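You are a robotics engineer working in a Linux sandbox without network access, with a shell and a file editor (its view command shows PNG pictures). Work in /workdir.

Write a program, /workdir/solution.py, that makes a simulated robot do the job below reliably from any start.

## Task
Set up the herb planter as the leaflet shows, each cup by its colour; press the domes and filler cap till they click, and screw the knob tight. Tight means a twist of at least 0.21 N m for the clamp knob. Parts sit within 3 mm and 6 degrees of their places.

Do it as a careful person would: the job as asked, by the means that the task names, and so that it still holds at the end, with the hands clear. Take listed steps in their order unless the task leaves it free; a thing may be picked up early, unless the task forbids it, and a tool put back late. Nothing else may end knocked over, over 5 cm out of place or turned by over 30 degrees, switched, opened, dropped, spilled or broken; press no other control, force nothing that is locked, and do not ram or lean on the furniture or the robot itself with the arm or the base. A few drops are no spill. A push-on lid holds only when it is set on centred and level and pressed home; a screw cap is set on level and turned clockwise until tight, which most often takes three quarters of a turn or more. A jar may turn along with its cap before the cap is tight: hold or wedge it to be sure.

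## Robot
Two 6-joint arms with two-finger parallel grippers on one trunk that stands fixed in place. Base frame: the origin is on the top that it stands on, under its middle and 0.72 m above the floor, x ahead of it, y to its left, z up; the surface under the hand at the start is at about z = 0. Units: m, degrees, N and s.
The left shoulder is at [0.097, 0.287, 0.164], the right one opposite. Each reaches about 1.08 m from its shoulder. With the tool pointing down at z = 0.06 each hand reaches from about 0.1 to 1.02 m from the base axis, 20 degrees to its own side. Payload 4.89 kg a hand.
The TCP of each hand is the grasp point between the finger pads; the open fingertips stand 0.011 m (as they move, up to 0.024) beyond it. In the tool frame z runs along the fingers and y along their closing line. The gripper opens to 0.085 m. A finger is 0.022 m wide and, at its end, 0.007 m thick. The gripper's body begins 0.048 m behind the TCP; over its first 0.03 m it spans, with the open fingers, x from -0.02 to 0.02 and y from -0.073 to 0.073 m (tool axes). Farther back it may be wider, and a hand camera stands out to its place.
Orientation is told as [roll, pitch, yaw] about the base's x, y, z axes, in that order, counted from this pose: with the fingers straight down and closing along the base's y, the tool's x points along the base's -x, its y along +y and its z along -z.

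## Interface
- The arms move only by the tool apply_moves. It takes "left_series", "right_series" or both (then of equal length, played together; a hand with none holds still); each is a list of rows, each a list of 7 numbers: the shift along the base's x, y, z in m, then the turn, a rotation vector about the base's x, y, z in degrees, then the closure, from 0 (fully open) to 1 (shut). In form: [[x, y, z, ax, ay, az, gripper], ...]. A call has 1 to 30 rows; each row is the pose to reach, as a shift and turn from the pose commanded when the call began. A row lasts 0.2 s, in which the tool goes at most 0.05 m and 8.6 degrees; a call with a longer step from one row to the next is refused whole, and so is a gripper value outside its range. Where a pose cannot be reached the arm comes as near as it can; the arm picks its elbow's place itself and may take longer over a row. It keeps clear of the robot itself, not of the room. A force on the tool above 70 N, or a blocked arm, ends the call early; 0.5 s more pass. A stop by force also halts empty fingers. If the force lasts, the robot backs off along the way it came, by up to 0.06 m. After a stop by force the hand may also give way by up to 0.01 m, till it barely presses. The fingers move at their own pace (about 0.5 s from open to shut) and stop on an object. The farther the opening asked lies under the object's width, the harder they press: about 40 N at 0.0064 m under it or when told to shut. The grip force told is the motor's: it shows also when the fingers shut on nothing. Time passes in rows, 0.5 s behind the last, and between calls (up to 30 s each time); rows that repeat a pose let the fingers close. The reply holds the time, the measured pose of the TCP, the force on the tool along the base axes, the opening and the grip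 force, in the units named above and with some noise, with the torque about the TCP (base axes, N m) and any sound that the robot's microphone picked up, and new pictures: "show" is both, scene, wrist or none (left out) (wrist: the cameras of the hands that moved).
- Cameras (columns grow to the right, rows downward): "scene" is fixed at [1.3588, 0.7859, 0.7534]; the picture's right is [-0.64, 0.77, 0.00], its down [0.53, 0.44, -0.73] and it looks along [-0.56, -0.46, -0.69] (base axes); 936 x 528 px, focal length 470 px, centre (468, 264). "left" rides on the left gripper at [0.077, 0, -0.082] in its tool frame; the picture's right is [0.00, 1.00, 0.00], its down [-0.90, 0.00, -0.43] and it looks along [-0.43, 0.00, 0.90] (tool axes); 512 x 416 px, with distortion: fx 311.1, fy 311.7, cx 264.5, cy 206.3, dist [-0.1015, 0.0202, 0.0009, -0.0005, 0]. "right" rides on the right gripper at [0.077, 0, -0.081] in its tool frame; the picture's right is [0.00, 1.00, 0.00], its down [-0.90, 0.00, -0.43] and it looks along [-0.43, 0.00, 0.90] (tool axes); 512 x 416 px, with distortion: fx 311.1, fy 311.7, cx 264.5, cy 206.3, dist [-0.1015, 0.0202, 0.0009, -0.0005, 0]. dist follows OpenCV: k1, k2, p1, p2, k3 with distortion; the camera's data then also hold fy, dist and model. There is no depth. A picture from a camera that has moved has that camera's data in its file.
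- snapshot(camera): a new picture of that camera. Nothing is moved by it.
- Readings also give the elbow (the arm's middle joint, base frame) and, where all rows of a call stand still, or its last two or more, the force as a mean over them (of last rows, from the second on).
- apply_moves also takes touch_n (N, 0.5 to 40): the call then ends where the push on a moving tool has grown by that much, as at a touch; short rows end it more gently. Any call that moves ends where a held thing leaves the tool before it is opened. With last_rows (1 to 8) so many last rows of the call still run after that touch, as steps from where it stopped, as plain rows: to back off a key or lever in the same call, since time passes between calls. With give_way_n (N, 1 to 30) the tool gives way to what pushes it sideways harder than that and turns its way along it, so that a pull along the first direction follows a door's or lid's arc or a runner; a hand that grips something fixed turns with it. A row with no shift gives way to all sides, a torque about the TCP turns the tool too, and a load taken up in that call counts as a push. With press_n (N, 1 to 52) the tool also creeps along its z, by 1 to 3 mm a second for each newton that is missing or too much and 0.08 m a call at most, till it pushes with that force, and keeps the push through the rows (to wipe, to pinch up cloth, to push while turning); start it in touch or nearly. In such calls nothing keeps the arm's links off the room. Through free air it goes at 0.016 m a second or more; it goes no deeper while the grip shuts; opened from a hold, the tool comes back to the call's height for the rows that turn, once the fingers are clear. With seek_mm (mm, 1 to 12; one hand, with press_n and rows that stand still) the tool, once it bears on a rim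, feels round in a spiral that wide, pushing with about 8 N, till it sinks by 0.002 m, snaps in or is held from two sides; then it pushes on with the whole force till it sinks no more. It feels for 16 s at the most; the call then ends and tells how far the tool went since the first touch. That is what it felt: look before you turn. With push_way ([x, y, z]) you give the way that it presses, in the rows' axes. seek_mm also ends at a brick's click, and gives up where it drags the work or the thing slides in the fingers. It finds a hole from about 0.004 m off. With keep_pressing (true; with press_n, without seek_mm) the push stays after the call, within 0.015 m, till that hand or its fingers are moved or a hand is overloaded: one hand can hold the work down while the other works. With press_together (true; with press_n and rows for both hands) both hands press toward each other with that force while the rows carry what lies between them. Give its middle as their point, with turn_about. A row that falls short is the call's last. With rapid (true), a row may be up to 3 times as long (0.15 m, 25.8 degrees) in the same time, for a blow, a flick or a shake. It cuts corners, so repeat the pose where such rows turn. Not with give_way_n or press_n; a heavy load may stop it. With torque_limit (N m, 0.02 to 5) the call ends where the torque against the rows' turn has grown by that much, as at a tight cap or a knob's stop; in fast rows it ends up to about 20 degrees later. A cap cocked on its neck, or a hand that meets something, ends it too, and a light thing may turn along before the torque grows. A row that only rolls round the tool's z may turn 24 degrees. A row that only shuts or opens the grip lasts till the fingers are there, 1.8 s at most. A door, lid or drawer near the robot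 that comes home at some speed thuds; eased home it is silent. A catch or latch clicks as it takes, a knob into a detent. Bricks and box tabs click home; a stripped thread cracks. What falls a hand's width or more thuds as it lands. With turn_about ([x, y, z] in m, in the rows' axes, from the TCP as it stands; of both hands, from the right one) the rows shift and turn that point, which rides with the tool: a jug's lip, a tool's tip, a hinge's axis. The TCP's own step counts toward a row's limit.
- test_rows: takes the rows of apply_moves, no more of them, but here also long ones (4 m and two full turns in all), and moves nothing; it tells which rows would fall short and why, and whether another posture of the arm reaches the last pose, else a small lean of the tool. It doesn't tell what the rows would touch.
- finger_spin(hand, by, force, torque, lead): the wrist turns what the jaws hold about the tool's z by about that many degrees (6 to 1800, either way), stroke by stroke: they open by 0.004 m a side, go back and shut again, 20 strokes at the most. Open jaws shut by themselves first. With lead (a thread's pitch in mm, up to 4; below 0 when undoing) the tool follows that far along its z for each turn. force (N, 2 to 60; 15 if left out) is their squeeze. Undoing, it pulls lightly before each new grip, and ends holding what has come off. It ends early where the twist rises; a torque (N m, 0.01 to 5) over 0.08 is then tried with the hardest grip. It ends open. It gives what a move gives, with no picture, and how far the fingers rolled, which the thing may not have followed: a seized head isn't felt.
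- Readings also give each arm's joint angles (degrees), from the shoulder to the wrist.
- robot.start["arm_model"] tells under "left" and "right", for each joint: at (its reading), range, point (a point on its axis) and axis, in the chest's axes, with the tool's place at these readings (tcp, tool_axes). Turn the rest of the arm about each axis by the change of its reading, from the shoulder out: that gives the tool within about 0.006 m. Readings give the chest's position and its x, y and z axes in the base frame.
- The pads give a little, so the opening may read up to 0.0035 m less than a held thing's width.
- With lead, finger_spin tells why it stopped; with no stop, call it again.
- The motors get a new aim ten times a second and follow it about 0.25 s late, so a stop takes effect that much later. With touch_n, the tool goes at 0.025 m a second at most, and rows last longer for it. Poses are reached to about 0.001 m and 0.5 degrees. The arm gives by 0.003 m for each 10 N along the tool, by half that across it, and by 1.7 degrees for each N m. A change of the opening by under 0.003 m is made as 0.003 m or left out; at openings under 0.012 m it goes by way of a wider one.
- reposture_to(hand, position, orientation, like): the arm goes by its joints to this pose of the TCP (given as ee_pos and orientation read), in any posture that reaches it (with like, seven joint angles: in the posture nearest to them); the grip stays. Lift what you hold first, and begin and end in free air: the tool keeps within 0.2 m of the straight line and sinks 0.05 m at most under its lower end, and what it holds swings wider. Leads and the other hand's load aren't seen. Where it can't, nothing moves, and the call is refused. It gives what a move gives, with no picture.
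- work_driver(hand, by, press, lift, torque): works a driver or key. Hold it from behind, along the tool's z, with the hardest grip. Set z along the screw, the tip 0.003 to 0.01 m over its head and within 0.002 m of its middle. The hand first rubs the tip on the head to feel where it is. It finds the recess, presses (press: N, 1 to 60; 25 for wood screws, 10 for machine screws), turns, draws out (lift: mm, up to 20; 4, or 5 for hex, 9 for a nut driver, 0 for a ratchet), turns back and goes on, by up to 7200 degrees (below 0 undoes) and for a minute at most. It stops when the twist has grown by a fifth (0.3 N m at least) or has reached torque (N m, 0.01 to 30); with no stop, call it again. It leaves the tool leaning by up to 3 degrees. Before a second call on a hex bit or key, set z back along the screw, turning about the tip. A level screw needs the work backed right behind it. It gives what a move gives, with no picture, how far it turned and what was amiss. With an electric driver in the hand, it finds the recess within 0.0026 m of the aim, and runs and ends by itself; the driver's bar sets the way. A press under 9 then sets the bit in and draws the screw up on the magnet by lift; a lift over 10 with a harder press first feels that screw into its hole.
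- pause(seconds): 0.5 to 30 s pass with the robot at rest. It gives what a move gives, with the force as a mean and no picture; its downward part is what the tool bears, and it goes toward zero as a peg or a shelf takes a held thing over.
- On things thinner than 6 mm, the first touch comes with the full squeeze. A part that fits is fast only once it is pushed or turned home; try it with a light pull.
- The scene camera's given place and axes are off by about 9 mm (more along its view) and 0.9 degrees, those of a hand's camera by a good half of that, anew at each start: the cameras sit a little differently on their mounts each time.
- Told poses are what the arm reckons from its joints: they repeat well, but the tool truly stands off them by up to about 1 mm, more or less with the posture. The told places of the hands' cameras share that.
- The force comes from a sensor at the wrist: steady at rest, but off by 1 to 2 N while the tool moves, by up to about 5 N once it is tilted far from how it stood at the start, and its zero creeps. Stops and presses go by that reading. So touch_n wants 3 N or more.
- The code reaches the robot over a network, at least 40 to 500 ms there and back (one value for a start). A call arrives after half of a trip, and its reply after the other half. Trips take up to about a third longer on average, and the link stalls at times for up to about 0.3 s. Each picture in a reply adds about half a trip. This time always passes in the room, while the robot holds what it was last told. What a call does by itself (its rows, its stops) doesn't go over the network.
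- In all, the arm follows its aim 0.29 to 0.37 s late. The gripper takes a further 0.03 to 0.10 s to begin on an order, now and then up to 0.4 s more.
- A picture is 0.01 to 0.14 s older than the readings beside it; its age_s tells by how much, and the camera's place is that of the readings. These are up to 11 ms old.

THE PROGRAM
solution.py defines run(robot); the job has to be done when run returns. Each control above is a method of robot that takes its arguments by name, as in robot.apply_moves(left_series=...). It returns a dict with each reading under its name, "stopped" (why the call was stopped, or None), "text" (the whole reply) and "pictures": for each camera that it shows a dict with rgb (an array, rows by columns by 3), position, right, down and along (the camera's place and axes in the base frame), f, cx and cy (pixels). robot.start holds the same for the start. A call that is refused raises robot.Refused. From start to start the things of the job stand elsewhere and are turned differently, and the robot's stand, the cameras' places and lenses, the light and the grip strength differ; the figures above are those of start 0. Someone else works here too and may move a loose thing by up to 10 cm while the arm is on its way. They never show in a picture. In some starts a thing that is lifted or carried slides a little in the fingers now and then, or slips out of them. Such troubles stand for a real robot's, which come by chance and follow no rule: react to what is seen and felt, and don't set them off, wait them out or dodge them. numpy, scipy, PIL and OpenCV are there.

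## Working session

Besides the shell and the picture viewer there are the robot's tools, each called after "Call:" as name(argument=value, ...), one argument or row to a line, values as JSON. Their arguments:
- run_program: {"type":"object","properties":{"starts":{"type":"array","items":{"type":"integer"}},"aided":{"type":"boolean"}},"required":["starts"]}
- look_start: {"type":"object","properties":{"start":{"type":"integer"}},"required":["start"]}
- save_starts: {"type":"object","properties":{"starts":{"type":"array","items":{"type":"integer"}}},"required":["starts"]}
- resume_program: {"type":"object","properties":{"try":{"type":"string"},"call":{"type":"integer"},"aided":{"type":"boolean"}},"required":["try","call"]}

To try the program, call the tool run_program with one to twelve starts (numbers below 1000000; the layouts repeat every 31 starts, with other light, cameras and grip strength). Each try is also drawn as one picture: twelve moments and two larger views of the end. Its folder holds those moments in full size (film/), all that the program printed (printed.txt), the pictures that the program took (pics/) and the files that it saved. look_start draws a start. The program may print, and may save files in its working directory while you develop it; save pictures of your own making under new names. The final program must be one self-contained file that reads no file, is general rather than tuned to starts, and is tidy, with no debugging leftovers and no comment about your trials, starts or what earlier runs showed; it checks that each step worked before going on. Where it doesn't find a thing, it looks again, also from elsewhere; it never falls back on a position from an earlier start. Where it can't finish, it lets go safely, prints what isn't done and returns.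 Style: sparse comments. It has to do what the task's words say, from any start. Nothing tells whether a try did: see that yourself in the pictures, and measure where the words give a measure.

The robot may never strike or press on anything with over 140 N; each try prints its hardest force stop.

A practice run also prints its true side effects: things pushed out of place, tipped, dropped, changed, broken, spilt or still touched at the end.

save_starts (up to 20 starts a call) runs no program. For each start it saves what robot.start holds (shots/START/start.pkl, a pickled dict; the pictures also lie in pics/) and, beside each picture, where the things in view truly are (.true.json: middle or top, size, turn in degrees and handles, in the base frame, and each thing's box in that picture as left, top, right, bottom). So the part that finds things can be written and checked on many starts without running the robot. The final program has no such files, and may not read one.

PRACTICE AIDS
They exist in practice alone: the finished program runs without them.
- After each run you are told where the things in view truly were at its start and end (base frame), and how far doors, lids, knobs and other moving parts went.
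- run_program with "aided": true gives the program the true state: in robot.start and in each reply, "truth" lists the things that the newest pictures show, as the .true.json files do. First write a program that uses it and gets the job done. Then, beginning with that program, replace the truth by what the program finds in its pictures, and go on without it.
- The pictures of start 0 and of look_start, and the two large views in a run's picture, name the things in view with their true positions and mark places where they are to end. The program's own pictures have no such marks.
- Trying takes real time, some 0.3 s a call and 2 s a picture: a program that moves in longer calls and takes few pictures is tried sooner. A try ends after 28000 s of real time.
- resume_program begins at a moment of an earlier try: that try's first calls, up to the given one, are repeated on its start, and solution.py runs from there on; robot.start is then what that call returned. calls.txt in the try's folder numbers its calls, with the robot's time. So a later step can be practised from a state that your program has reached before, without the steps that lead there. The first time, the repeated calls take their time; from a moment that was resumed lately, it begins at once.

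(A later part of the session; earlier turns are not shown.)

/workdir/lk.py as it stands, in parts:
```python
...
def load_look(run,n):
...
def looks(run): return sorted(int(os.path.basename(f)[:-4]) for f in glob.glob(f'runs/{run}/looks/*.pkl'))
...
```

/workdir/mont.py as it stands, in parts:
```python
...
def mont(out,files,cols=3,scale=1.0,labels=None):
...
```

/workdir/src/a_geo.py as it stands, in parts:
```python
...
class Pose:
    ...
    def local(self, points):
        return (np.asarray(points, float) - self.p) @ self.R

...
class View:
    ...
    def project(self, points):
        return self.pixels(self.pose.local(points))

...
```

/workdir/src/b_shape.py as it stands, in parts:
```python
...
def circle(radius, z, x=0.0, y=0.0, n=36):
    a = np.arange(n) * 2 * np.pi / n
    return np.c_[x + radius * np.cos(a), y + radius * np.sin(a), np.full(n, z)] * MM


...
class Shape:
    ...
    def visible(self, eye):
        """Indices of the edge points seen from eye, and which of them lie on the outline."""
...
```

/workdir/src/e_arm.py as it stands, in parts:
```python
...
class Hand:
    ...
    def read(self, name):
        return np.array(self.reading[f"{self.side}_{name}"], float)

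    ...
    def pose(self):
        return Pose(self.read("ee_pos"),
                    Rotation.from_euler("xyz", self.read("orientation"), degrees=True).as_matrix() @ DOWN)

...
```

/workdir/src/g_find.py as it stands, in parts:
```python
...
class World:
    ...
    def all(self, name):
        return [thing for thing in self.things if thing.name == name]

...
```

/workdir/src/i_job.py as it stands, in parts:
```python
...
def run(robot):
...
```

Call:
run_program(
  starts=[26,13,28,5,12,19],
)

```text
start 26: the program ran to its end; ended at 721 s after 438 calls; force stops 0; side effects: none; picture: runs/014_start26/film.png
truly, at the start (base frame, m): planter tank middle [0.494, 0.333, 0.04], turned 40.0 degrees; water pump middle [0.67, 0.464, 0.037], turned -168.0 degrees; planter deck middle [0.204, 0.096, 0.023], turned -131.0 degrees; purple pod cup middle [0.817, 0.524, 0.036], turned 45.0 degrees; seed pellet middle [0.644, 0.143, 0.031], turned 96.0 degrees; yellow pod cup middle [0.72, 0.387, 0.036], turned 37.0 degrees; seed pellet middle [0.824, 0.423, 0.039], turned 45.0 degrees; orange pod cup middle [0.825, 0.696, 0.028], turned 138.0 degrees; seed pellet middle [0.871, 0.47, 0.039], turned 45.0 degrees; blue pod cup middle [0.77, 0.477, 0.036], turned 45.0 degrees; seed pellet middle [0.806, 0.253, 0.031], turned 12.0 degrees; level stick middle [0.738, 0.263, 0.007], turned 47.0 degrees; lamp post middle [0.415, 0.098, 0.108], turned 52.0 degrees; grow lamp middle [0.384, -0.015, 0.017], turned 52.0 degrees; clear dome middle [0.668, 0.206, 0.018], turned 34.0 degrees; clear dome middle [0.559, 0.525, 0.018], turned -103.0 degrees
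truly, at the end (base frame, m): planter tank middle [0.508, 0.328, 0.04], turned 38.0 degrees; water pump middle [0.67, 0.464, 0.037], turned -168.0 degrees; planter deck middle [0.518, 0.314, 0.087], turned 38.0 degrees; purple pod cup middle [0.817, 0.524, 0.036], turned 45.0 degrees; seed pellet middle [0.644, 0.143, 0.031], turned 96.0 degrees; yellow pod cup middle [0.72, 0.387, 0.036], turned 37.0 degrees; seed pellet middle [0.824, 0.423, 0.039], turned 45.0 degrees; orange pod cup middle [0.825, 0.696, 0.028], turned 138.0 degrees; seed pellet middle [0.871, 0.47, 0.039], turned 45.0 degrees; blue pod cup middle [0.77, 0.477, 0.036], turned 45.0 degrees; seed pellet middle [0.806, 0.253, 0.031], turned 12.0 degrees; level stick middle [0.519, 0.259, 0.061], turned -37.0 degrees; lamp post middle [0.415, 0.098, 0.108], turned 52.0 degrees; grow lamp middle [0.384, -0.015, 0.017], turned 52.0 degrees; clear dome middle [0.668, 0.206, 0.018], turned 34.0 degrees; clear dome middle [0.559, 0.525, 0.018], turned -103.0 degrees
Not done: cap, post, lamp, knob

start 13: the program ran to its end; ended at 907 s after 522 calls; force stops 0; side effects: none; picture: runs/014_start13/film.png
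truly, at the start (base frame, m): planter tank middle [0.566, 0.345, 0.04], turned 37.0 degrees; water pump middle [0.598, 0.126, 0.029], turned -36.0 degrees; planter deck middle [0.339, 0.039, 0.023], turned 55.0 degrees; purple pod cup middle [0.888, 0.524, 0.036], turned 45.0 degrees; seed pellet middle [0.689, 0.183, 0.031], turned -68.0 degrees; yellow pod cup middle [0.667, 0.678, 0.028], turned 23.0 degrees; seed pellet middle [0.895, 0.423, 0.039], turned 45.0 degrees; orange pod cup middle [0.929, 0.607, 0.036], turned 41.0 degrees; seed pellet middle [0.941, 0.47, 0.039], turned 45.0 degrees; blue pod cup middle [0.841, 0.477, 0.036], turned 45.0 degrees; seed pellet middle [1.105, 0.472, 0.031], turned 116.0 degrees; level stick middle [0.723, 0.314, 0.007], turned 134.0 degrees; lamp post middle [0.497, 0.076, 0.108], turned 54.0 degrees; grow lamp middle [0.471, -0.038, 0.017], turned 54.0 degrees; clear dome middle [0.997, 0.656, 0.018], turned 30.0 degrees; clear dome middle [0.779, 0.261, 0.018], turned 29.0 degrees
truly, at the end (base frame, m): planter tank middle [0.579, 0.329, 0.04], turned 41.0 degrees; water pump middle [0.598, 0.126, 0.029], turned -36.0 degrees; planter deck middle [0.589, 0.317, 0.087], turned 41.0 degrees; purple pod cup middle [0.888, 0.524, 0.036], turned 45.0 degrees; seed pellet middle [0.689, 0.183, 0.031], turned -68.0 degrees; yellow pod cup middle [0.667, 0.678, 0.028], turned 23.0 degrees; seed pellet middle [0.895, 0.423, 0.039], turned 45.0 degrees; orange pod cup middle [0.929, 0.607, 0.036], turned 41.0 degrees; seed pellet middle [0.941, 0.47, 0.039], turned 45.0 degrees; blue pod cup middle [0.841, 0.477, 0.036], turned 45.0 degrees; seed pellet middle [1.105, 0.472, 0.031], turned 116.0 degrees; level stick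 middle [0.593, 0.262, 0.061], turned 116.0 degrees; lamp post middle [0.159, -0.12, 0.1], turned -30.0 degrees; grow lamp middle [0.471, -0.038, 0.017], turned 54.0 degrees; clear dome middle [0.997, 0.656, 0.018], turned 30.0 degrees; clear dome middle [0.779, 0.261, 0.018], turned 29.0 degrees
Not done: post, lamp, knob

start 28: the program ran to its end; ended at 535 s after 360 calls; force stops 0; side effects: none; picture: runs/014_start28/film.png
truly, at the start (base frame, m): planter tank middle [0.583, 0.365, 0.04], turned 53.0 degrees; water pump middle [0.758, 0.512, 0.037], turned 51.0 degrees; planter deck middle [0.328, 0.107, 0.023], turned -32.0 degrees; purple pod cup middle [0.888, 0.524, 0.036], turned 45.0 degrees; seed pellet middle [0.919, 0.38, 0.039], turned -133.0 degrees; yellow pod cup middle [0.794, 0.43, 0.036], turned 45.0 degrees; seed pellet middle [0.895, 0.423, 0.039], turned 45.0 degrees; orange pod cup middle [0.786, 0.737, 0.028], turned -59.0 degrees; seed pellet middle [0.941, 0.47, 0.039], turned 45.0 degrees; blue pod cup middle [0.841, 0.477, 0.036], turned 45.0 degrees; seed pellet middle [0.944, 0.75, 0.031], turned -66.0 degrees; level stick middle [0.871, 0.252, 0.007], turned -112.0 degrees; lamp post middle [0.534, 0.06, 0.108], turned 45.0 degrees; grow lamp middle [0.489, -0.048, 0.017], turned 45.0 degrees; clear dome middle [1.008, 0.358, 0.023], turned 23.0 degrees; clear dome middle [1.031, 0.455, 0.026], turned -111.0 degrees
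truly, at the end (base frame, m): planter tank middle [0.592, 0.36, 0.04], turned 51.0 degrees; water pump middle [0.758, 0.512, 0.037], turned 51.0 degrees; planter deck middle [0.606, 0.348, 0.087], turned 51.0 degrees; purple pod cup middle [0.888, 0.524, 0.036], turned 45.0 degrees; seed pellet middle [0.919, 0.38, 0.039], turned -133.0 degrees; yellow pod cup middle [0.794, 0.43, 0.036], turned 45.0 degrees; seed pellet middle [0.895, 0.423, 0.039], turned 45.0 degrees; orange pod cup middle [0.786, 0.737, 0.028], turned -59.0 degrees; seed pellet middle [0.941, 0.47, 0.039], turned 45.0 degrees; blue pod cup middle [0.841, 0.477, 0.036], turned 45.0 degrees; seed pellet middle [0.944, 0.75, 0.031], turned -66.0 degrees; level stick middle [0.619, 0.295, 0.061], turned -144.0 degrees; lamp post middle [0.534, 0.06, 0.108], turned 45.0 degrees; grow lamp middle [0.489, -0.048, 0.017], turned 45.0 degrees; clear dome middle [1.008, 0.358, 0.023], turned 23.0 degrees; clear dome middle [1.031, 0.455, 0.026], turned -111.0 degrees
Not done: cap, post, lamp, knob

start 5: the program ran to its end; ended at 561 s after 341 calls; force stops 0; side effects: none; picture: runs/014_start5/film.png
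truly, at the start (base frame, m): planter tank middle [0.531, 0.311, 0.04], turned 44.0 degrees; water pump middle [0.95, 0.68, 0.029], turned 143.0 degrees; planter deck middle [0.267, 0.088, 0.023], turned -35.0 degrees; purple pod cup middle [0.852, 0.488, 0.036], turned 45.0 degrees; seed pellet middle [0.787, 0.368, 0.039], turned -15.0 degrees; yellow pod cup middle [0.695, 0.283, 0.028], turned -39.0 degrees; seed pellet middle [0.859, 0.388, 0.039], turned 45.0 degrees; orange pod cup middle [0.899, 0.535, 0.036], turned 45.0 degrees; seed pellet middle [0.906, 0.435, 0.039], turned 45.0 degrees; blue pod cup middle [0.805, 0.442, 0.036], turned 45.0 degrees; seed pellet middle [0.945, 0.297, 0.031], turned 0.0 degrees; level stick middle [0.974, 0.334, 0.012], turned 173.0 degrees; lamp post middle [0.471, 0.051, 0.108], turned 47.0 degrees; grow lamp middle [0.486, -0.075, 0.022], turned 42.0 degrees; clear dome middle [0.834, 0.258, 0.024], turned -60.0 degrees; clear dome middle [0.75, 0.235, 0.018], turned 153.0 degrees
truly, at the end (base frame, m): planter tank middle [0.572, 0.256, 0.04], turned 50.0 degrees; water pump middle [0.95, 0.68, 0.029], turned 143.0 degrees; planter deck middle [0.584, 0.244, 0.087], turned 49.0 degrees; purple pod cup middle [0.852, 0.488, 0.036], turned 45.0 degrees; seed pellet middle [0.787, 0.368, 0.039], turned -15.0 degrees; yellow pod cup middle [0.715, 0.257, 0.028], turned -21.0 degrees; seed pellet middle [0.859, 0.388, 0.039], turned 45.0 degrees; orange pod cup middle [0.899, 0.535, 0.036], turned 45.0 degrees; seed pellet middle [0.906, 0.435, 0.039], turned 45.0 degrees; blue pod cup middle [0.805, 0.442, 0.036], turned 45.0 degrees; seed pellet middle [0.945, 0.297, 0.031], turned 0.0 degrees; level stick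 middle [0.596, 0.19, 0.061], turned -100.0 degrees; lamp post middle [0.185, -0.24, 0.01], turned -63.0 degrees; grow lamp middle [0.486, -0.076, 0.022], turned 43.0 degrees; clear dome middle [0.834, 0.258, 0.024], turned -60.0 degrees; clear dome middle [0.75, 0.235, 0.018], turned 153.0 degrees
Not done: post, lamp, knob

start 12: the program ran to its end; ended at 676 s after 430 calls; force stops 0; side effects: none; picture: runs/014_start12/film.png
truly, at the start (base frame, m): planter tank middle [0.524, 0.337, 0.04], turned -121.0 degrees; water pump middle [0.682, 0.447, 0.037], turned 56.0 degrees; planter deck middle [0.259, 0.14, 0.022], turned -57.0 degrees; purple pod cup middle [0.817, 0.524, 0.036], turned 45.0 degrees; seed pellet middle [0.988, 0.581, 0.031], turned -136.0 degrees; yellow pod cup middle [0.742, 0.313, 0.028], turned -53.0 degrees; seed pellet middle [0.824, 0.423, 0.039], turned 45.0 degrees; orange pod cup middle [0.863, 0.57, 0.036], turned 45.0 degrees; seed pellet middle [0.871, 0.47, 0.039], turned 45.0 degrees; blue pod cup middle [0.77, 0.477, 0.036], turned 45.0 degrees; seed pellet middle [0.944, 0.669, 0.031], turned -38.0 degrees; level stick middle [0.62, 0.545, 0.007], turned 103.0 degrees; lamp post middle [0.477, 0.082, 0.108], turned 44.0 degrees; grow lamp middle [0.39, -0.059, 0.017], turned -126.0 degrees; clear dome middle [0.689, 0.147, 0.018], turned -162.0 degrees; clear dome middle [0.813, 0.237, 0.018], turned 96.0 degrees
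truly, at the end (base frame, m): planter tank middle [0.524, 0.337, 0.04], turned -121.0 degrees; water pump middle [0.682, 0.447, 0.037], turned 56.0 degrees; planter deck middle [0.509, 0.347, 0.087], turned -121.0 degrees; purple pod cup middle [0.817, 0.524, 0.036], turned 45.0 degrees; seed pellet middle [0.988, 0.581, 0.031], turned -136.0 degrees; yellow pod cup middle [0.742, 0.313, 0.028], turned -53.0 degrees; seed pellet middle [0.824, 0.423, 0.039], turned 45.0 degrees; orange pod cup middle [0.863, 0.57, 0.036], turned 45.0 degrees; seed pellet middle [0.871, 0.47, 0.039], turned 45.0 degrees; blue pod cup middle [0.77, 0.477, 0.036], turned 45.0 degrees; seed pellet middle [0.944, 0.669, 0.031], turned -38.0 degrees; level stick middle [0.489, 0.399, 0.061], turned 138.0 degrees; lamp post middle [0.477, 0.082, 0.108], turned 44.0 degrees; grow lamp middle [0.39, -0.059, 0.017], turned -126.0 degrees; clear dome middle [0.689, 0.147, 0.018], turned -162.0 degrees; clear dome middle [0.813, 0.237, 0.018], turned 96.0 degrees
Not done: cap, post, lamp, knob

start 19: the program ran to its end; ended at 839 s after 517 calls; force stops 0; side effects: none; picture: runs/014_start19/film.png
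truly, at the start (base frame, m): planter tank middle [0.574, 0.356, 0.04], turned 48.0 degrees; water pump middle [0.927, 0.267, 0.033], turned -83.0 degrees; planter deck middle [0.305, 0.131, 0.023], turned -51.0 degrees; purple pod cup middle [0.888, 0.524, 0.036], turned 45.0 degrees; seed pellet middle [0.66, 0.212, 0.031], turned 121.0 degrees; yellow pod cup middle [0.695, 0.551, 0.018], turned 54.0 degrees; seed pellet middle [0.895, 0.423, 0.039], turned 45.0 degrees; orange pod cup middle [0.719, 0.767, 0.028], turned 70.0 degrees; seed pellet middle [0.941, 0.47, 0.039], turned 45.0 degrees; blue pod cup middle [0.833, 0.451, 0.036], turned -135.0 degrees; seed pellet middle [1.067, 0.398, 0.031], turned 140.0 degrees; level stick middle [0.742, 0.395, 0.007], turned 53.0 degrees; lamp post middle [0.527, 0.07, 0.108], turned 36.0 degrees; grow lamp middle [0.674, 0.08, 0.013], turned 45.0 degrees; clear dome middle [0.707, 0.254, 0.018], turned 8.0 degrees; clear dome middle [1.124, 0.568, 0.018], turned -139.0 degrees
truly, at the end (base frame, m): planter tank middle [0.573, 0.356, 0.04], turned 49.0 degrees; water pump middle [0.927, 0.267, 0.033], turned -83.0 degrees; planter deck middle [0.585, 0.345, 0.087], turned 49.0 degrees; purple pod cup middle [0.888, 0.524, 0.036], turned 45.0 degrees; seed pellet middle [0.66, 0.212, 0.031], turned 121.0 degrees; yellow pod cup middle [0.695, 0.551, 0.018], turned 54.0 degrees; seed pellet middle [0.895, 0.423, 0.039], turned 45.0 degrees; orange pod cup middle [0.719, 0.767, 0.028], turned 70.0 degrees; seed pellet middle [0.941, 0.47, 0.039], turned 45.0 degrees; blue pod cup middle [0.833, 0.451, 0.036], turned -135.0 degrees; seed pellet middle [1.067, 0.398, 0.031], turned 140.0 degrees; level stick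 middle [0.595, 0.291, 0.061], turned 37.0 degrees; lamp post middle [0.213, -0.118, 0.1], turned -30.0 degrees; grow lamp middle [0.674, 0.08, 0.013], turned 45.0 degrees; clear dome middle [0.707, 0.254, 0.018], turned 8.0 degrees; clear dome middle [1.124, 0.568, 0.018], turned -139.0 degrees
Not done: post, lamp, knob
```

```bash
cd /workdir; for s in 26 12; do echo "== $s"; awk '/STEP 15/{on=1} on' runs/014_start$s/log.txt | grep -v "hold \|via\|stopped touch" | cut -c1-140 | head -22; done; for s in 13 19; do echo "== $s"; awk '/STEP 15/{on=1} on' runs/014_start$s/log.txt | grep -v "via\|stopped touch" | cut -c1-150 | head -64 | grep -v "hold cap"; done
```

```text
== 26
88 196s ==== STEP 15 cap cpu 35
90 202s sight cap [-0.1  0.2  0. ] tilt 0 score 0.85
92 206s sight cap [-0.3  0.3 -0. ] tilt 0 score 0.87
96 215s grip cap tilt 8 direct True w 27.9/27.6 [-0.4  0.2  0.6] [0.3 0.  0.8] 40.3
99 222s anchor deck [0.2 1.4 0.5] 0.15 0.67
102 225s anchor deck [0.3 0.8 0.4] 0.10 0.59
105 230s down cap left 10.8 [-0.2 -0. ] [0.7 0.  1.2] [0.  0.1 0. ] 39.3
109 236s down cap left 10.7 [ 1.9 -0.4] [ 0.3 -0.1  1.2] [ 0.   0.1 -0. ] 39.5
115 246s down cap left 3.9 [-1.5 -0.7] [0.2 0.1 2.2] [-0.   0.1 -0. ] 40.1
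119 251s down cap left 7.5 [1.  1.2] [0.1 0.4 0.6] [-0.1  0.  -0. ] 39.7
122 254s down cap left 11.5 [-0.8 -1.5] [0.2 0.4 1.2] [-0.   0.1 -0. ] 40.4
128 264s down cap left 4.1 [-0.3  1.4] [ 0.  -0.1  1.7] [ 0.  0. -0.] 39.2
134 272s down cap left 8.1 [ 0.8 -1.8] [-0.3  0.6  0.7] [ 0.   0.1 -0. ] 40.2
135 273s MISHAP Mishap the cap doesn't go in
138 276s anchor deck [ 2.7 -1.1  0.2] 0.16 0.47
141 280s anchor deck [0.6 0.7 0.4] 0.06 0.58
144 284s down cap left 10.8 [0.2 0.1] [-0.2 -0.2  1.3] [ 0. -0.  0.] 39.9
148 290s down cap left 11.1 [ 1.8 -0.3] [ 0.3 -0.2  1.1] [ 0.  0. -0.] 39.4
151 296s down cap left 3.7 [-1.6  0.2] [0.7 0.  1.9] [ 0.   0.1 -0. ] 40.4
157 304s down cap left 4.0 [1.2 1.7] [ 0.8 -0.7  1.1] [0.  0.1 0. ] 40.0
161 309s down cap left 7.9 [-0.6 -1.2] [1.1 0.5 0.5] [-0.   0.1 -0. ] 39.8
167 318s down cap left 4.1 [-1.3  1.3] [ 0.7 -0.2  1.9] [ 0.1  0.1 -0. ] 39.9
== 12
71 156s ==== STEP 15 cap cpu 30
73 160s sight cap [-0.1  0.   0. ] tilt 0 score 0.66
75 162s sight cap [-0.3 -0.5 -0. ] tilt 0 score 0.72
78 169s grip cap tilt 0 direct True w 30.1/27.6 [ 0.  -0.2  0.4] [ 0.5 -0.3  0.7] 39.3
81 175s anchor deck [-1.1 -0.5  0.5] 0.36 0.62
84 179s anchor deck [-0.  -0.5  0.4] -0.02 0.62
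86 182s down cap left 11.1 [0.3 0.2] [ 0.9 -0.3  0.7] [-0.   0.1  0. ] 39.0
92 190s down cap left 11.4 [1.3 0.1] [ 0.5 -0.5  0.5] [ 0.   0.1 -0. ] 39.1
95 194s down cap left 11.6 [-1.5  0.2] [ 0.6 -0.1  0.5] [ 0.   0.1 -0. ] 38.6
101 202s down cap left 11.4 [0.9 2.2] [ 0.3 -0.2  0.5] [ 0.  0. -0.] 39.1
107 211s down cap left 11.0 [-0.7 -1.9] [ 0.7 -0.4  0.2] [ 0.  0. -0.] 38.4
113 219s down cap left 12.0 [-1.2  1.2] [ 0.7 -0.2  0.4] [ 0.   0.1 -0. ] 38.5
118 226s down cap left 10.6 [ 1.  -1.3] [ 0.5 -0.5  0.2] [ 0.   0.1 -0. ] 38.6
119 227s MISHAP Mishap the cap doesn't go in
122 231s anchor deck [0.2 0.2 0.3] -0.07 0.64
125 234s anchor deck [-0.1  0.   0.2] 0.04 0.63
128 239s down cap left 11.6 [0.2 0.1] [0.3 0.3 0.4] [-0.  0. -0.] 39.3
134 248s down cap left 10.3 [ 1.9 -0.4] [ 0.9 -0.4  0.1] [ 0.   0.1 -0. ] 38.5
139 254s down cap left 11.7 [-1.7  0.3] [0.7 0.1 0.4] [-0.   0.1  0. ] 38.5
142 259s down cap left 11.6 [1. 1.] [0.4 0.  0.3] [-0.  0. -0.] 39.1
145 263s down cap left 11.4 [-1.  -1.3] [ 0.5 -0.2  0.3] [0.  0.1 0. ] 38.8
151 272s down cap left 11.6 [-0.3  1.6] [0.7 0.  0.2] [0.  0.1 0. ] 39.0
== 13
70 164s ==== STEP 15 cap cpu 31
72 169s sight cap [0.7 0.2 0.1] tilt 0 score 0.86
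74 172s sight cap [ 0.1 -0.3  0. ] tilt 0 score 0.91
77 181s grip cap tilt 0 direct True w 28.2/27.6 [-0.6 -0.1  0.4] [-0.1 -0.2  0.2] 41.5
80 186s anchor deck [-1.1 -0.6  0. ] -0.48 0.66
83 189s anchor deck [0.1 0.3 0.3] -0.01 0.58
86 196s down cap left 3.0 [-0.1 -0. ] [ 0.  -0.3  1.3] [0.1 0.  0. ] 40.9
89 199s confirm cap [0.2 0.8 0.9] tilt 0.1 yaw 0.0 0.76
93 207s top left [ 0.3 -0.6  2.1] [-0.2 -0.2  0.8]
94 209s heard: snap
94 209s press 30 left [ 0.2 -0.7  0.6] heard: snap [-8.9 -0.2 30.5]
95 211s ==== STEP 16 post cpu 33
97 216s sight post [-0.3 -0.2  0. ] tilt 0 score 0.83
99 219s sight post [ 0.6 -0.2 -0.2] tilt 0 score 0.79
102 227s grip post tilt 0 direct True w 19.8/20.0 [ 0.2 -0.4 -0.8] [-0.5 -0.1  0.7] 41.5
105 233s hold post [ 0.3 -0.1 -0.1] [-0.   0.1 -0. ] 0.61
105 233s hold post [ 0.3  0.1 -0.3] [-0.2  0.1 -0. ] 0.70
105 233s anchor deck [ 0.3  0.1 -0.4] 0.36 0.71
108 236s hold post [ 0.1 -0.1  0. ] [0. 0. 0.] 0.67
108 236s hold post [ 0.2 -0.1 -0.4] [ 0.  -0.2  0. ] 0.70
108 236s anchor deck [ 0.2  0.1 -0.3] -0.04 0.71
114 251s down post left 16.1 [-0.4 -0.3] [-0.3 -0.2  0.2] [ 0. -0.  0.] 41.8
120 259s down post left 16.2 [2.9 0.4] [-1.3  0.   0.9] [-0.   0.2  0. ] 42.2
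126 268s down post left 16.3 [-2.2 -0.7] [ 2.  -0.5 -0.3] [ 0.1 -0.4 -0. ] 41.8
132 276s down post left 16.2 [2.7 2. ] [-0.3 -0.2  0.2] [ 0. -0.  0.] 41.6
138 285s down post left 16.3 [-1.7 -2. ] [ 2.3  0.5 -0.1] [ 0.1 -0.3  0. ] 42.3
144 294s down post left 16.4 [0.5 2.4] [-1.5 -0.9  1.5] [0.  0.3 0. ] 41.8
150 302s down post left 16.3 [ 1.4 -2.4] [ 0.6  2.4 -0.1] [ 0.3 -0.1  0. ] 42.2
151 303s MISHAP Mishap the post doesn't go in
154 307s hold post [-0.7  0.3  0. ] [-0.1 -0.3  0. ] 0.64
154 307s hold post [-0.7  0.4  0.1] [-0.2 -0.3  0. ] 0.66
154 307s anchor deck [ 1.5 -1.6 -0. ] 0.65 0.68
157 310s hold post [-0.6 -0.  -0.2] [ 0.  -0.2  0. ] 0.65
157 310s hold post [-0.6 -0.1 -0.4] [ 0.  -0.2  0. ] 0.65
157 310s anchor deck [ 0.3  0.2 -0.3] -0.05 0.69
163 324s down post left 16.2 [-0.4 -0. ] [-0.2 -0.2  0.7] [ 0.1 -0.   0. ] 42.2
169 333s down post left 16.4 [2.6 0.7] [-0.8  0.   0.8] [ 0.1  0.2 -0. ] 41.7
175 342s down post left 16.4 [-1.8 -0.7] [1.2 0.1 0.1] [ 0.1 -0.2  0. ] 41.7
181 350s down post left 16.2 [1.7 2.4] [-1.2 -0.8  0.3] [0.  0.3 0. ] 42.1
187 359s down post left 16.4 [-0.8 -2.4] [ 1.5  1.6 -0.1] [ 0.2 -0.2  0. ] 41.8
193 368s down post left 16.4 [-1.2  2.1] [ 0.3 -2.8  0.7] [-0.2 -0.  -0. ] 42.0
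199 377s down post left 16.3 [ 1.9 -1.8] [-0.4  2.1  0.3] [ 0.4  0.  -0. ] 41.4
200 378s MISHAP Mishap the post doesn't go in
203 381s hold post [ 0.  -0.   0.2] [-0.  -0.1 -0. ] 0.61
203 381s hold post [ 0.1 -0.   0.4] [-0. -0.  0.] 0.61
203 381s anchor deck [ 1.2 -3.4 -0.1] 0.27 0.73
206 385s hold post [-0.3 -0.  -0.1] [-0.  -0.1 -0. ] 0.70
206 385s hold post [-0.3  0.  -0.3] [-0.  -0.2  0. ] 0.71
206 385s anchor deck [ 0.2  0.3 -0.3] 0.04 0.72
209 395s down post left 16.5 [-0.   0.5] [ 0.1 -0.3  0.7] [0. 0. 0.] 42.2
215 404s down post left 16.2 [ 2.3 -0.1] [-1.8  1.   0.5] [ 0.2  0.2 -0. ] 41.5
221 412s down post left 16.4 [-3.5 -0.9] [ 1.8 -0.3  0.4] [ 0.1 -0.1  0. ] 41.4
227 421s down post left 16.4 [1.6 2.2] [-0.3  0.8  0.1] [0.2 0.  0. ] 42.1
233 430s down post left 16.3 [-0.7 -2.4] [ 0.3 -0.5  0.8] [0.1 0.  0. ] 42.2
239 438s down post left 16.4 [-1.1  1.2] [ 0.2 -0.6  0.4] [0. 0. 0.] 42.0
245 447s down post left 16.3 [ 1.3 -2.1] [-0.7  1.6 -0.3] [0.4 0.1 0. ] 41.8
246 448s MISHAP Mishap the post doesn't go in
247 450s resting [0]
250 459s hold post [-0.4  0.1 -0.1] [ 0.  -0.2  0. ] 0.75
250 459s hold post [-0.7  0.2 -0.1] [-0.  -0.5  0. ] 0.79
== 19
97 224s ==== STEP 15 cap cpu 60
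99 229s sight cap [ 1.2 -0.8  0.1] tilt 0 score 0.86
101 232s sight cap [ 0.2  0.4 -0. ] tilt 0 score 0.90
104 239s grip cap tilt 8 direct True w 28.0/27.6 [0.2 0.3 0.3] [ 0.2 -0.1  1.1] 30.9
107 245s anchor deck [ 0.8 -0.1  0.4] 0.06 0.68
110 248s anchor deck [0.1 0.3 0.3] -0.14 0.72
112 252s down cap left 3.0 [ 0.3 -0.3] [ 0.7 -0.2  0.3] [0. 0. 0.] 30.4
115 255s confirm cap [-0.9  0.3  0.4] tilt 0.3 yaw 0.0 0.78
121 265s top left [0.6 0.5 2.4] [-0.1  0.   1.2]
122 267s heard: snap
122 267s press 30 left [0.9 0.4 1. ] heard: snap [-4.6  0.1 30.5]
123 269s ==== STEP 16 post cpu 61
125 273s sight post [ 0.3 -0.5  0. ] tilt 0 score 0.63
127 276s sight post [ 0.5  0.2 -0.1] tilt 0 score 0.68
131 284s grip post tilt 0 direct True w 19.9/20.0 [-0.9 -0.  -0.1] [0.3 0.3 0.4] 30.9
134 290s hold post [ 1.3 -0.  -0.1] [0.  0.5 0. ] 0.64
134 290s hold post [ 1.1 -0.  -0.9] [0.  0.1 0. ] 0.65
134 290s anchor deck [-0.4 -0.1  0.3] -0.10 0.65
137 293s hold post [ 1.7 -0.1  0. ] [ 0.   0.6 -0. ] 0.64
137 293s hold post [ 1.2 -0.2 -0.5] [ 0.1  0.1 -0. ] 0.63
137 293s anchor deck [0.  0.  0.5] -0.02 0.67
142 300s down post left 56.3 [0.1 0.7] [0.1 0.1 0.4] [-0.  0.  0.] 30.8
148 308s down post left 55.9 [1.2 1.2] [ 0.  -0.1  0.7] [ 0.  0. -0.] 30.8
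154 316s down post left 56.2 [-2.5 -1.2] [ 0.2 -0.4  0.2] [ 0.1  0.  -0. ] 30.8
157 321s down post left 56.1 [1.3 1.5] [ 0.2 -0.5  0.3] [0.1 0.  0. ] 31.2
163 329s down post left 56.4 [-1.2 -0.8] [ 0.2 -0.2  0.3] [ 0.1  0.  -0. ] 30.9
169 337s down post left 56.2 [-0.2  0.8] [0.3 0.  0.7] [-0.  0.  0.] 30.0
173 342s down post left 55.9 [ 0.8 -0.2] [ 0.2 -0.4  0.5] [0.1 0.  0. ] 30.9
174 343s MISHAP Mishap the post doesn't go in
177 346s hold post [0.3 0.3 0.1] [-0.1  0.1  0. ] 0.61
177 346s hold post [-0.1  0.4 -0.1] [-0.1 -0.1 -0. ] 0.61
177 346s anchor deck [ 0.1 -0.1  0.3] 0.03 0.68
180 350s hold post [ 0.  -0.3 -0. ] [ 0.  0. -0.] 0.64
180 350s hold post [-2.5 -0.3 -1.3] [ 0.  -1.3 -0. ] 0.65
180 350s anchor deck [ 0.2 -0.1  0.4] -0.09 0.71
185 357s down post left 55.9 [ 0.6 -0.6] [-0.1  0.8  0.7] [-0.1  0.1 -0. ] 31.6
189 362s down post left 55.9 [ 1.9 -0.2] [0.1 0.2 1. ] [-0.  0.  0.] 30.7
195 371s down post left 55.7 [-1.  -0.4] [0.6 0.2 0.3] [-0.   0.1 -0. ] 31.1
199 376s down post left 55.9 [0.9 2.1] [ 0.5 -0.4  0.2] [ 0.   0.1 -0. ] 30.7
205 384s down post left 56.0 [-2. -2.] [-0.3  0.9  0.4] [-0.2 -0.1 -0. ] 31.1
211 392s down post left 55.9 [ 0.2 -0.7] [0.  0.5 0.7] [-0.1  0.  -0. ] 30.6
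217 399s down post left 55.8 [ 0.5 -1. ] [ 0.  -0.4  0.3] [ 0.1 -0.1 -0. ] 30.4
218 400s MISHAP Mishap the post doesn't go in
221 404s hold post [0.1 0.1 0.1] [-0.  0. -0.] 0.61
221 404s hold post [-2.3  0.3 -0.9] [-0.2 -1.1  0. ] 0.62
221 404s anchor deck [0.1 0.2 0.4] 0.09 0.70
224 407s hold post [-0.2  0.3  0. ] [-0.1 -0.1  0. ] 0.64
224 407s hold post [-2.8  0.3 -1.3] [-0.1 -1.4  0. ] 0.65
224 407s anchor deck [-0.4 -0.2  0.3] 0.03 0.74
229 414s down post left 55.6 [-0.9  1.2] [ 0.3 -0.1  0. ] [0.  0.1 0. ] 30.6
234 421s down post left 55.9 [1.4 0.5] [-0.2  0.4  0.6] [-0.1 -0.  -0. ] 30.6
237 425s down post left 55.7 [-1.6 -0.1] [ 0.6 -0.1  1.1] [0. 0. 0.] 30.7
242 432s down post left 55.7 [0.1 1.5] [0.3 0.7 0.1] [-0.1 -0.  -0. ] 30.4
247 439s down post left 55.9 [-0.7 -1.5] [-0.9  0.   0.8] [-0.  -0.1 -0. ] 30.9
253 446s down post left 55.7 [-0.6  1.8] [-0.2  0.4  0.3] [-0.1  0.  -0. ] 31.3
259 454s down post left 55.6 [ 1.6 -1.6] [0.2 0.4 0.4] [-0.1  0.1 -0. ] 30.1
260 455s MISHAP Mishap the post doesn't go in
261 457s resting [0]
263 464s hold post [ 0.3  0.  -0.1] [-0.1  0.1 -0. ] 0.20
263 464s hold post [1.3 0.2 0.5] [-0.1  0.7 -0. ] 0.21
```

```bash
cd /workdir && cat > zk.py <<'EOF'
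# zk.py SIZE COLS run:n1,n2:names[:pad]  crop about the first named thing's low end, raw and overlaid
exec(open('lk.py').read().split("if __name__")[0])
ims=[];lab=[]; size=int(sys.argv[1])
for a in sys.argv[3:]:
    run,ns,names,*o=a.split(':'); names=names.split(','); half=int(o[0]) if o else 45
    for n in ns.split(','):
        n=min(looks(run),key=lambda k:abs(k-int(n))); v,W,T,held=load_look(run,n)
        t=held[0] if held and held[0].name==names[0] else min(W.all(names[0]),key=lambda t:np.linalg.norm(v.project(t.middle)-v.centre))
        c=v.project(t.pose([0,0,0.005])); lo=np.clip(c-half,0,np.array([512,416])-2*half).astype(int); z=size/(2*half)
        im=cv2.resize(v.rgb[lo[1]:lo[1]+2*half,lo[0]:lo[0]+2*half,::-1],None,fx=z,fy=z,interpolation=cv2.INTER_CUBIC); im=np.uint8(255*(im/255)**.7)
        ov=im.copy()
        for x in W.things:
            if x.name in names:
                i,q=x.shape.visible(x.pose.local(v.pose.p))
                for p in (v.project(x.pose(x.shape.points[i]))-lo+.5)*z-.5:
                    if abs(p).max()<2000: cv2.circle(ov,(int(p[0]*16),int(p[1]*16)),16,(255,255,0) if x is t else (255,0,255),-1,cv2.LINE_AA,4)
        ims+=[ov] if len(o)>1 else [im,ov]; lab+=[f'{run[-7:]} {n}']*(1 if len(o)>1 else 2)
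mont('v/m.png',ims,int(sys.argv[2]),1,lab)
EOF
python zk.py 300 6 014_start19:134,137:post,tank:40 014_start13:108:post,tank:40 014_start12:73,75,84:cap,deck:45 014_start26:99,102:cap,deck:55 014_start28:120:cap,deck:55; awk '/STEP 15/{on=1} on' runs/014_start28/log.txt | grep -v "hold \|via\|stopped touch" | cut -c1-140 | head -22
```

```text
71 142s ==== STEP 15 cap cpu 28
73 145s sight cap [-0.4  0.5 -0.1] tilt 90 score 0.71
75 148s sight cap [-0.   0.4 -0. ] tilt 90 score 0.74
78 155s grip cap tilt 8 direct False w 27.7/27.6 [-0.1 -0.2  0.7] [-0.4 -1.1  2.7] 33.8
79 157s resting [159, 147]
83 165s aside cap [745.5 261.1  13.8] tilt 90 tool 7 [ 0.5  0.2 -0.3]
87 170s sight cap [-2.   0.4  0.3] tilt 90 score 0.69
89 173s sight cap [0.5 0.6 0. ] tilt 90 score 0.72
92 180s grip cap tilt 45 direct False w 28.0/27.6 [ 0.1 -0.2  0.5] [-2.3 -0.8  0.5] 33.6
93 181s resting [0]
98 193s aside cap [735.  255.1   0. ] tilt 0 tool 44 [ 0.1  0.5 -0.9]
102 199s sight cap [ 0.1 -1.5  0.9] tilt 0 score 0.86
104 202s sight cap [-0.5 -0.2 -0. ] tilt 0 score 0.87
107 209s grip cap tilt 0 direct True w 28.0/27.6 [0.2 0.2 0.8] [-0.9  0.   2.2] 33.3
110 213s anchor deck [-0.1 -0.8  0.4] -0.24 0.69
113 216s anchor deck [-0.1  0.2  0.5] -0.01 0.66
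118 223s down cap left 7.9 [-0.1 -0.2] [-0.5  0.3  0.8] [-0.  0.  0.] 33.7
123 228s down cap left 10.2 [ 1.8 -0. ] [-0.4 -0.2  0.3] [ 0.  0. -0.] 33.7
126 234s down cap left 3.2 [-1.3 -0.1] [-0.4 -0.4  0.9] [ 0. -0.  0.] 34.3
131 240s down cap left 7.4 [0.7 1.1] [-1.1 -0.5  0.8] [-0.  -0.1  0. ] 33.6
137 247s down cap left 8.0 [-0.5 -0.8] [-0.2  0.2  0.1] [0. 0. 0.] 33.7
140 252s down cap left 3.3 [-0.1  1.2] [-0.9 -0.1  0.7] [ 0.  -0.1  0. ] 34.2
```

View /workdir/v/m.png

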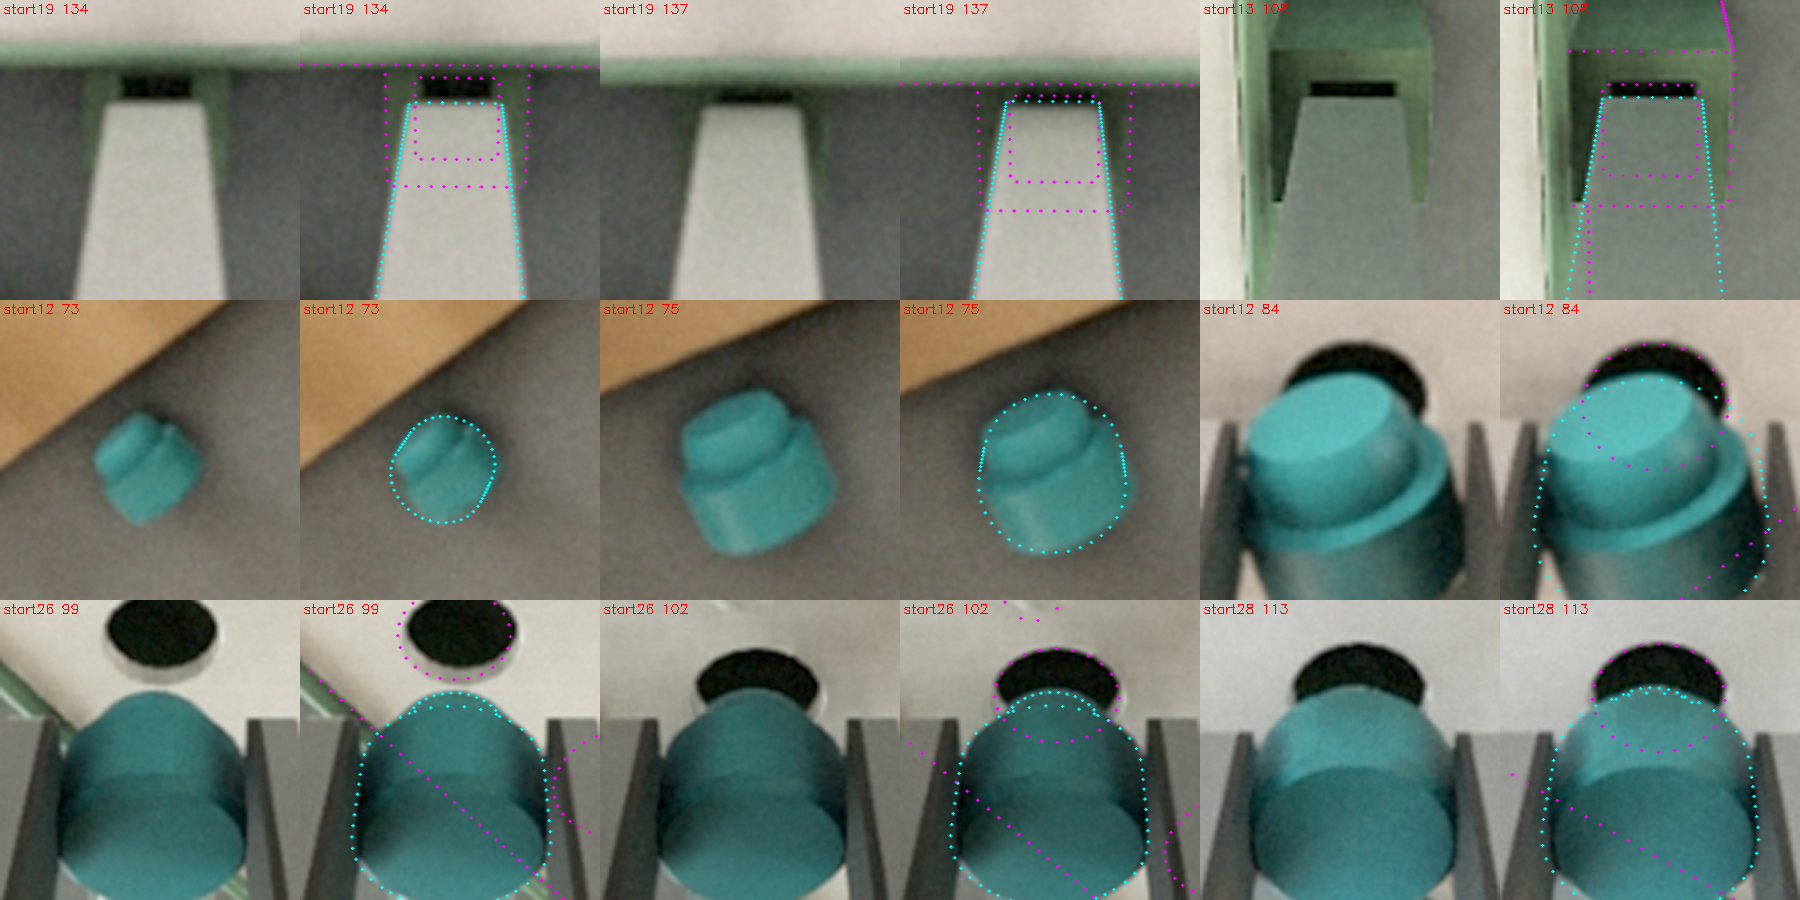

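```bash
cd /workdir && ls && wc -l src/*.py devrun.py
```

```text
005_start26_cal.npy
arm_model.pkl
ba.py
base.py
build.sh
dev.py
devrun.py
dims1.py
dims2.py
exp1.py
exp2.py
expbase.py
lg.sh
lk.py
mont.py
mot.py
mounts.pkl
pics
pl.py
runs
sh.sh
shots
solution.py
src
start0
sub.py
sv.py
t1.py
t2.py
t3.py
t4.py
tfind.py
tplan.py
v
zk.py
   189 src/a_geo.py
   125 src/b_shape.py
    97 src/c_parts.py
    82 src/d_fit.py
   178 src/e_arm.py
    42 src/f_see.py
   381 src/g_find.py
   321 src/h_plan.py
   538 src/i_job.py
    54 devrun.py
  2007 total
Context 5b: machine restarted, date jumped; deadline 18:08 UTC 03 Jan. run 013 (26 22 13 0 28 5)
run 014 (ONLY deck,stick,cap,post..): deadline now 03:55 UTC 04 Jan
```

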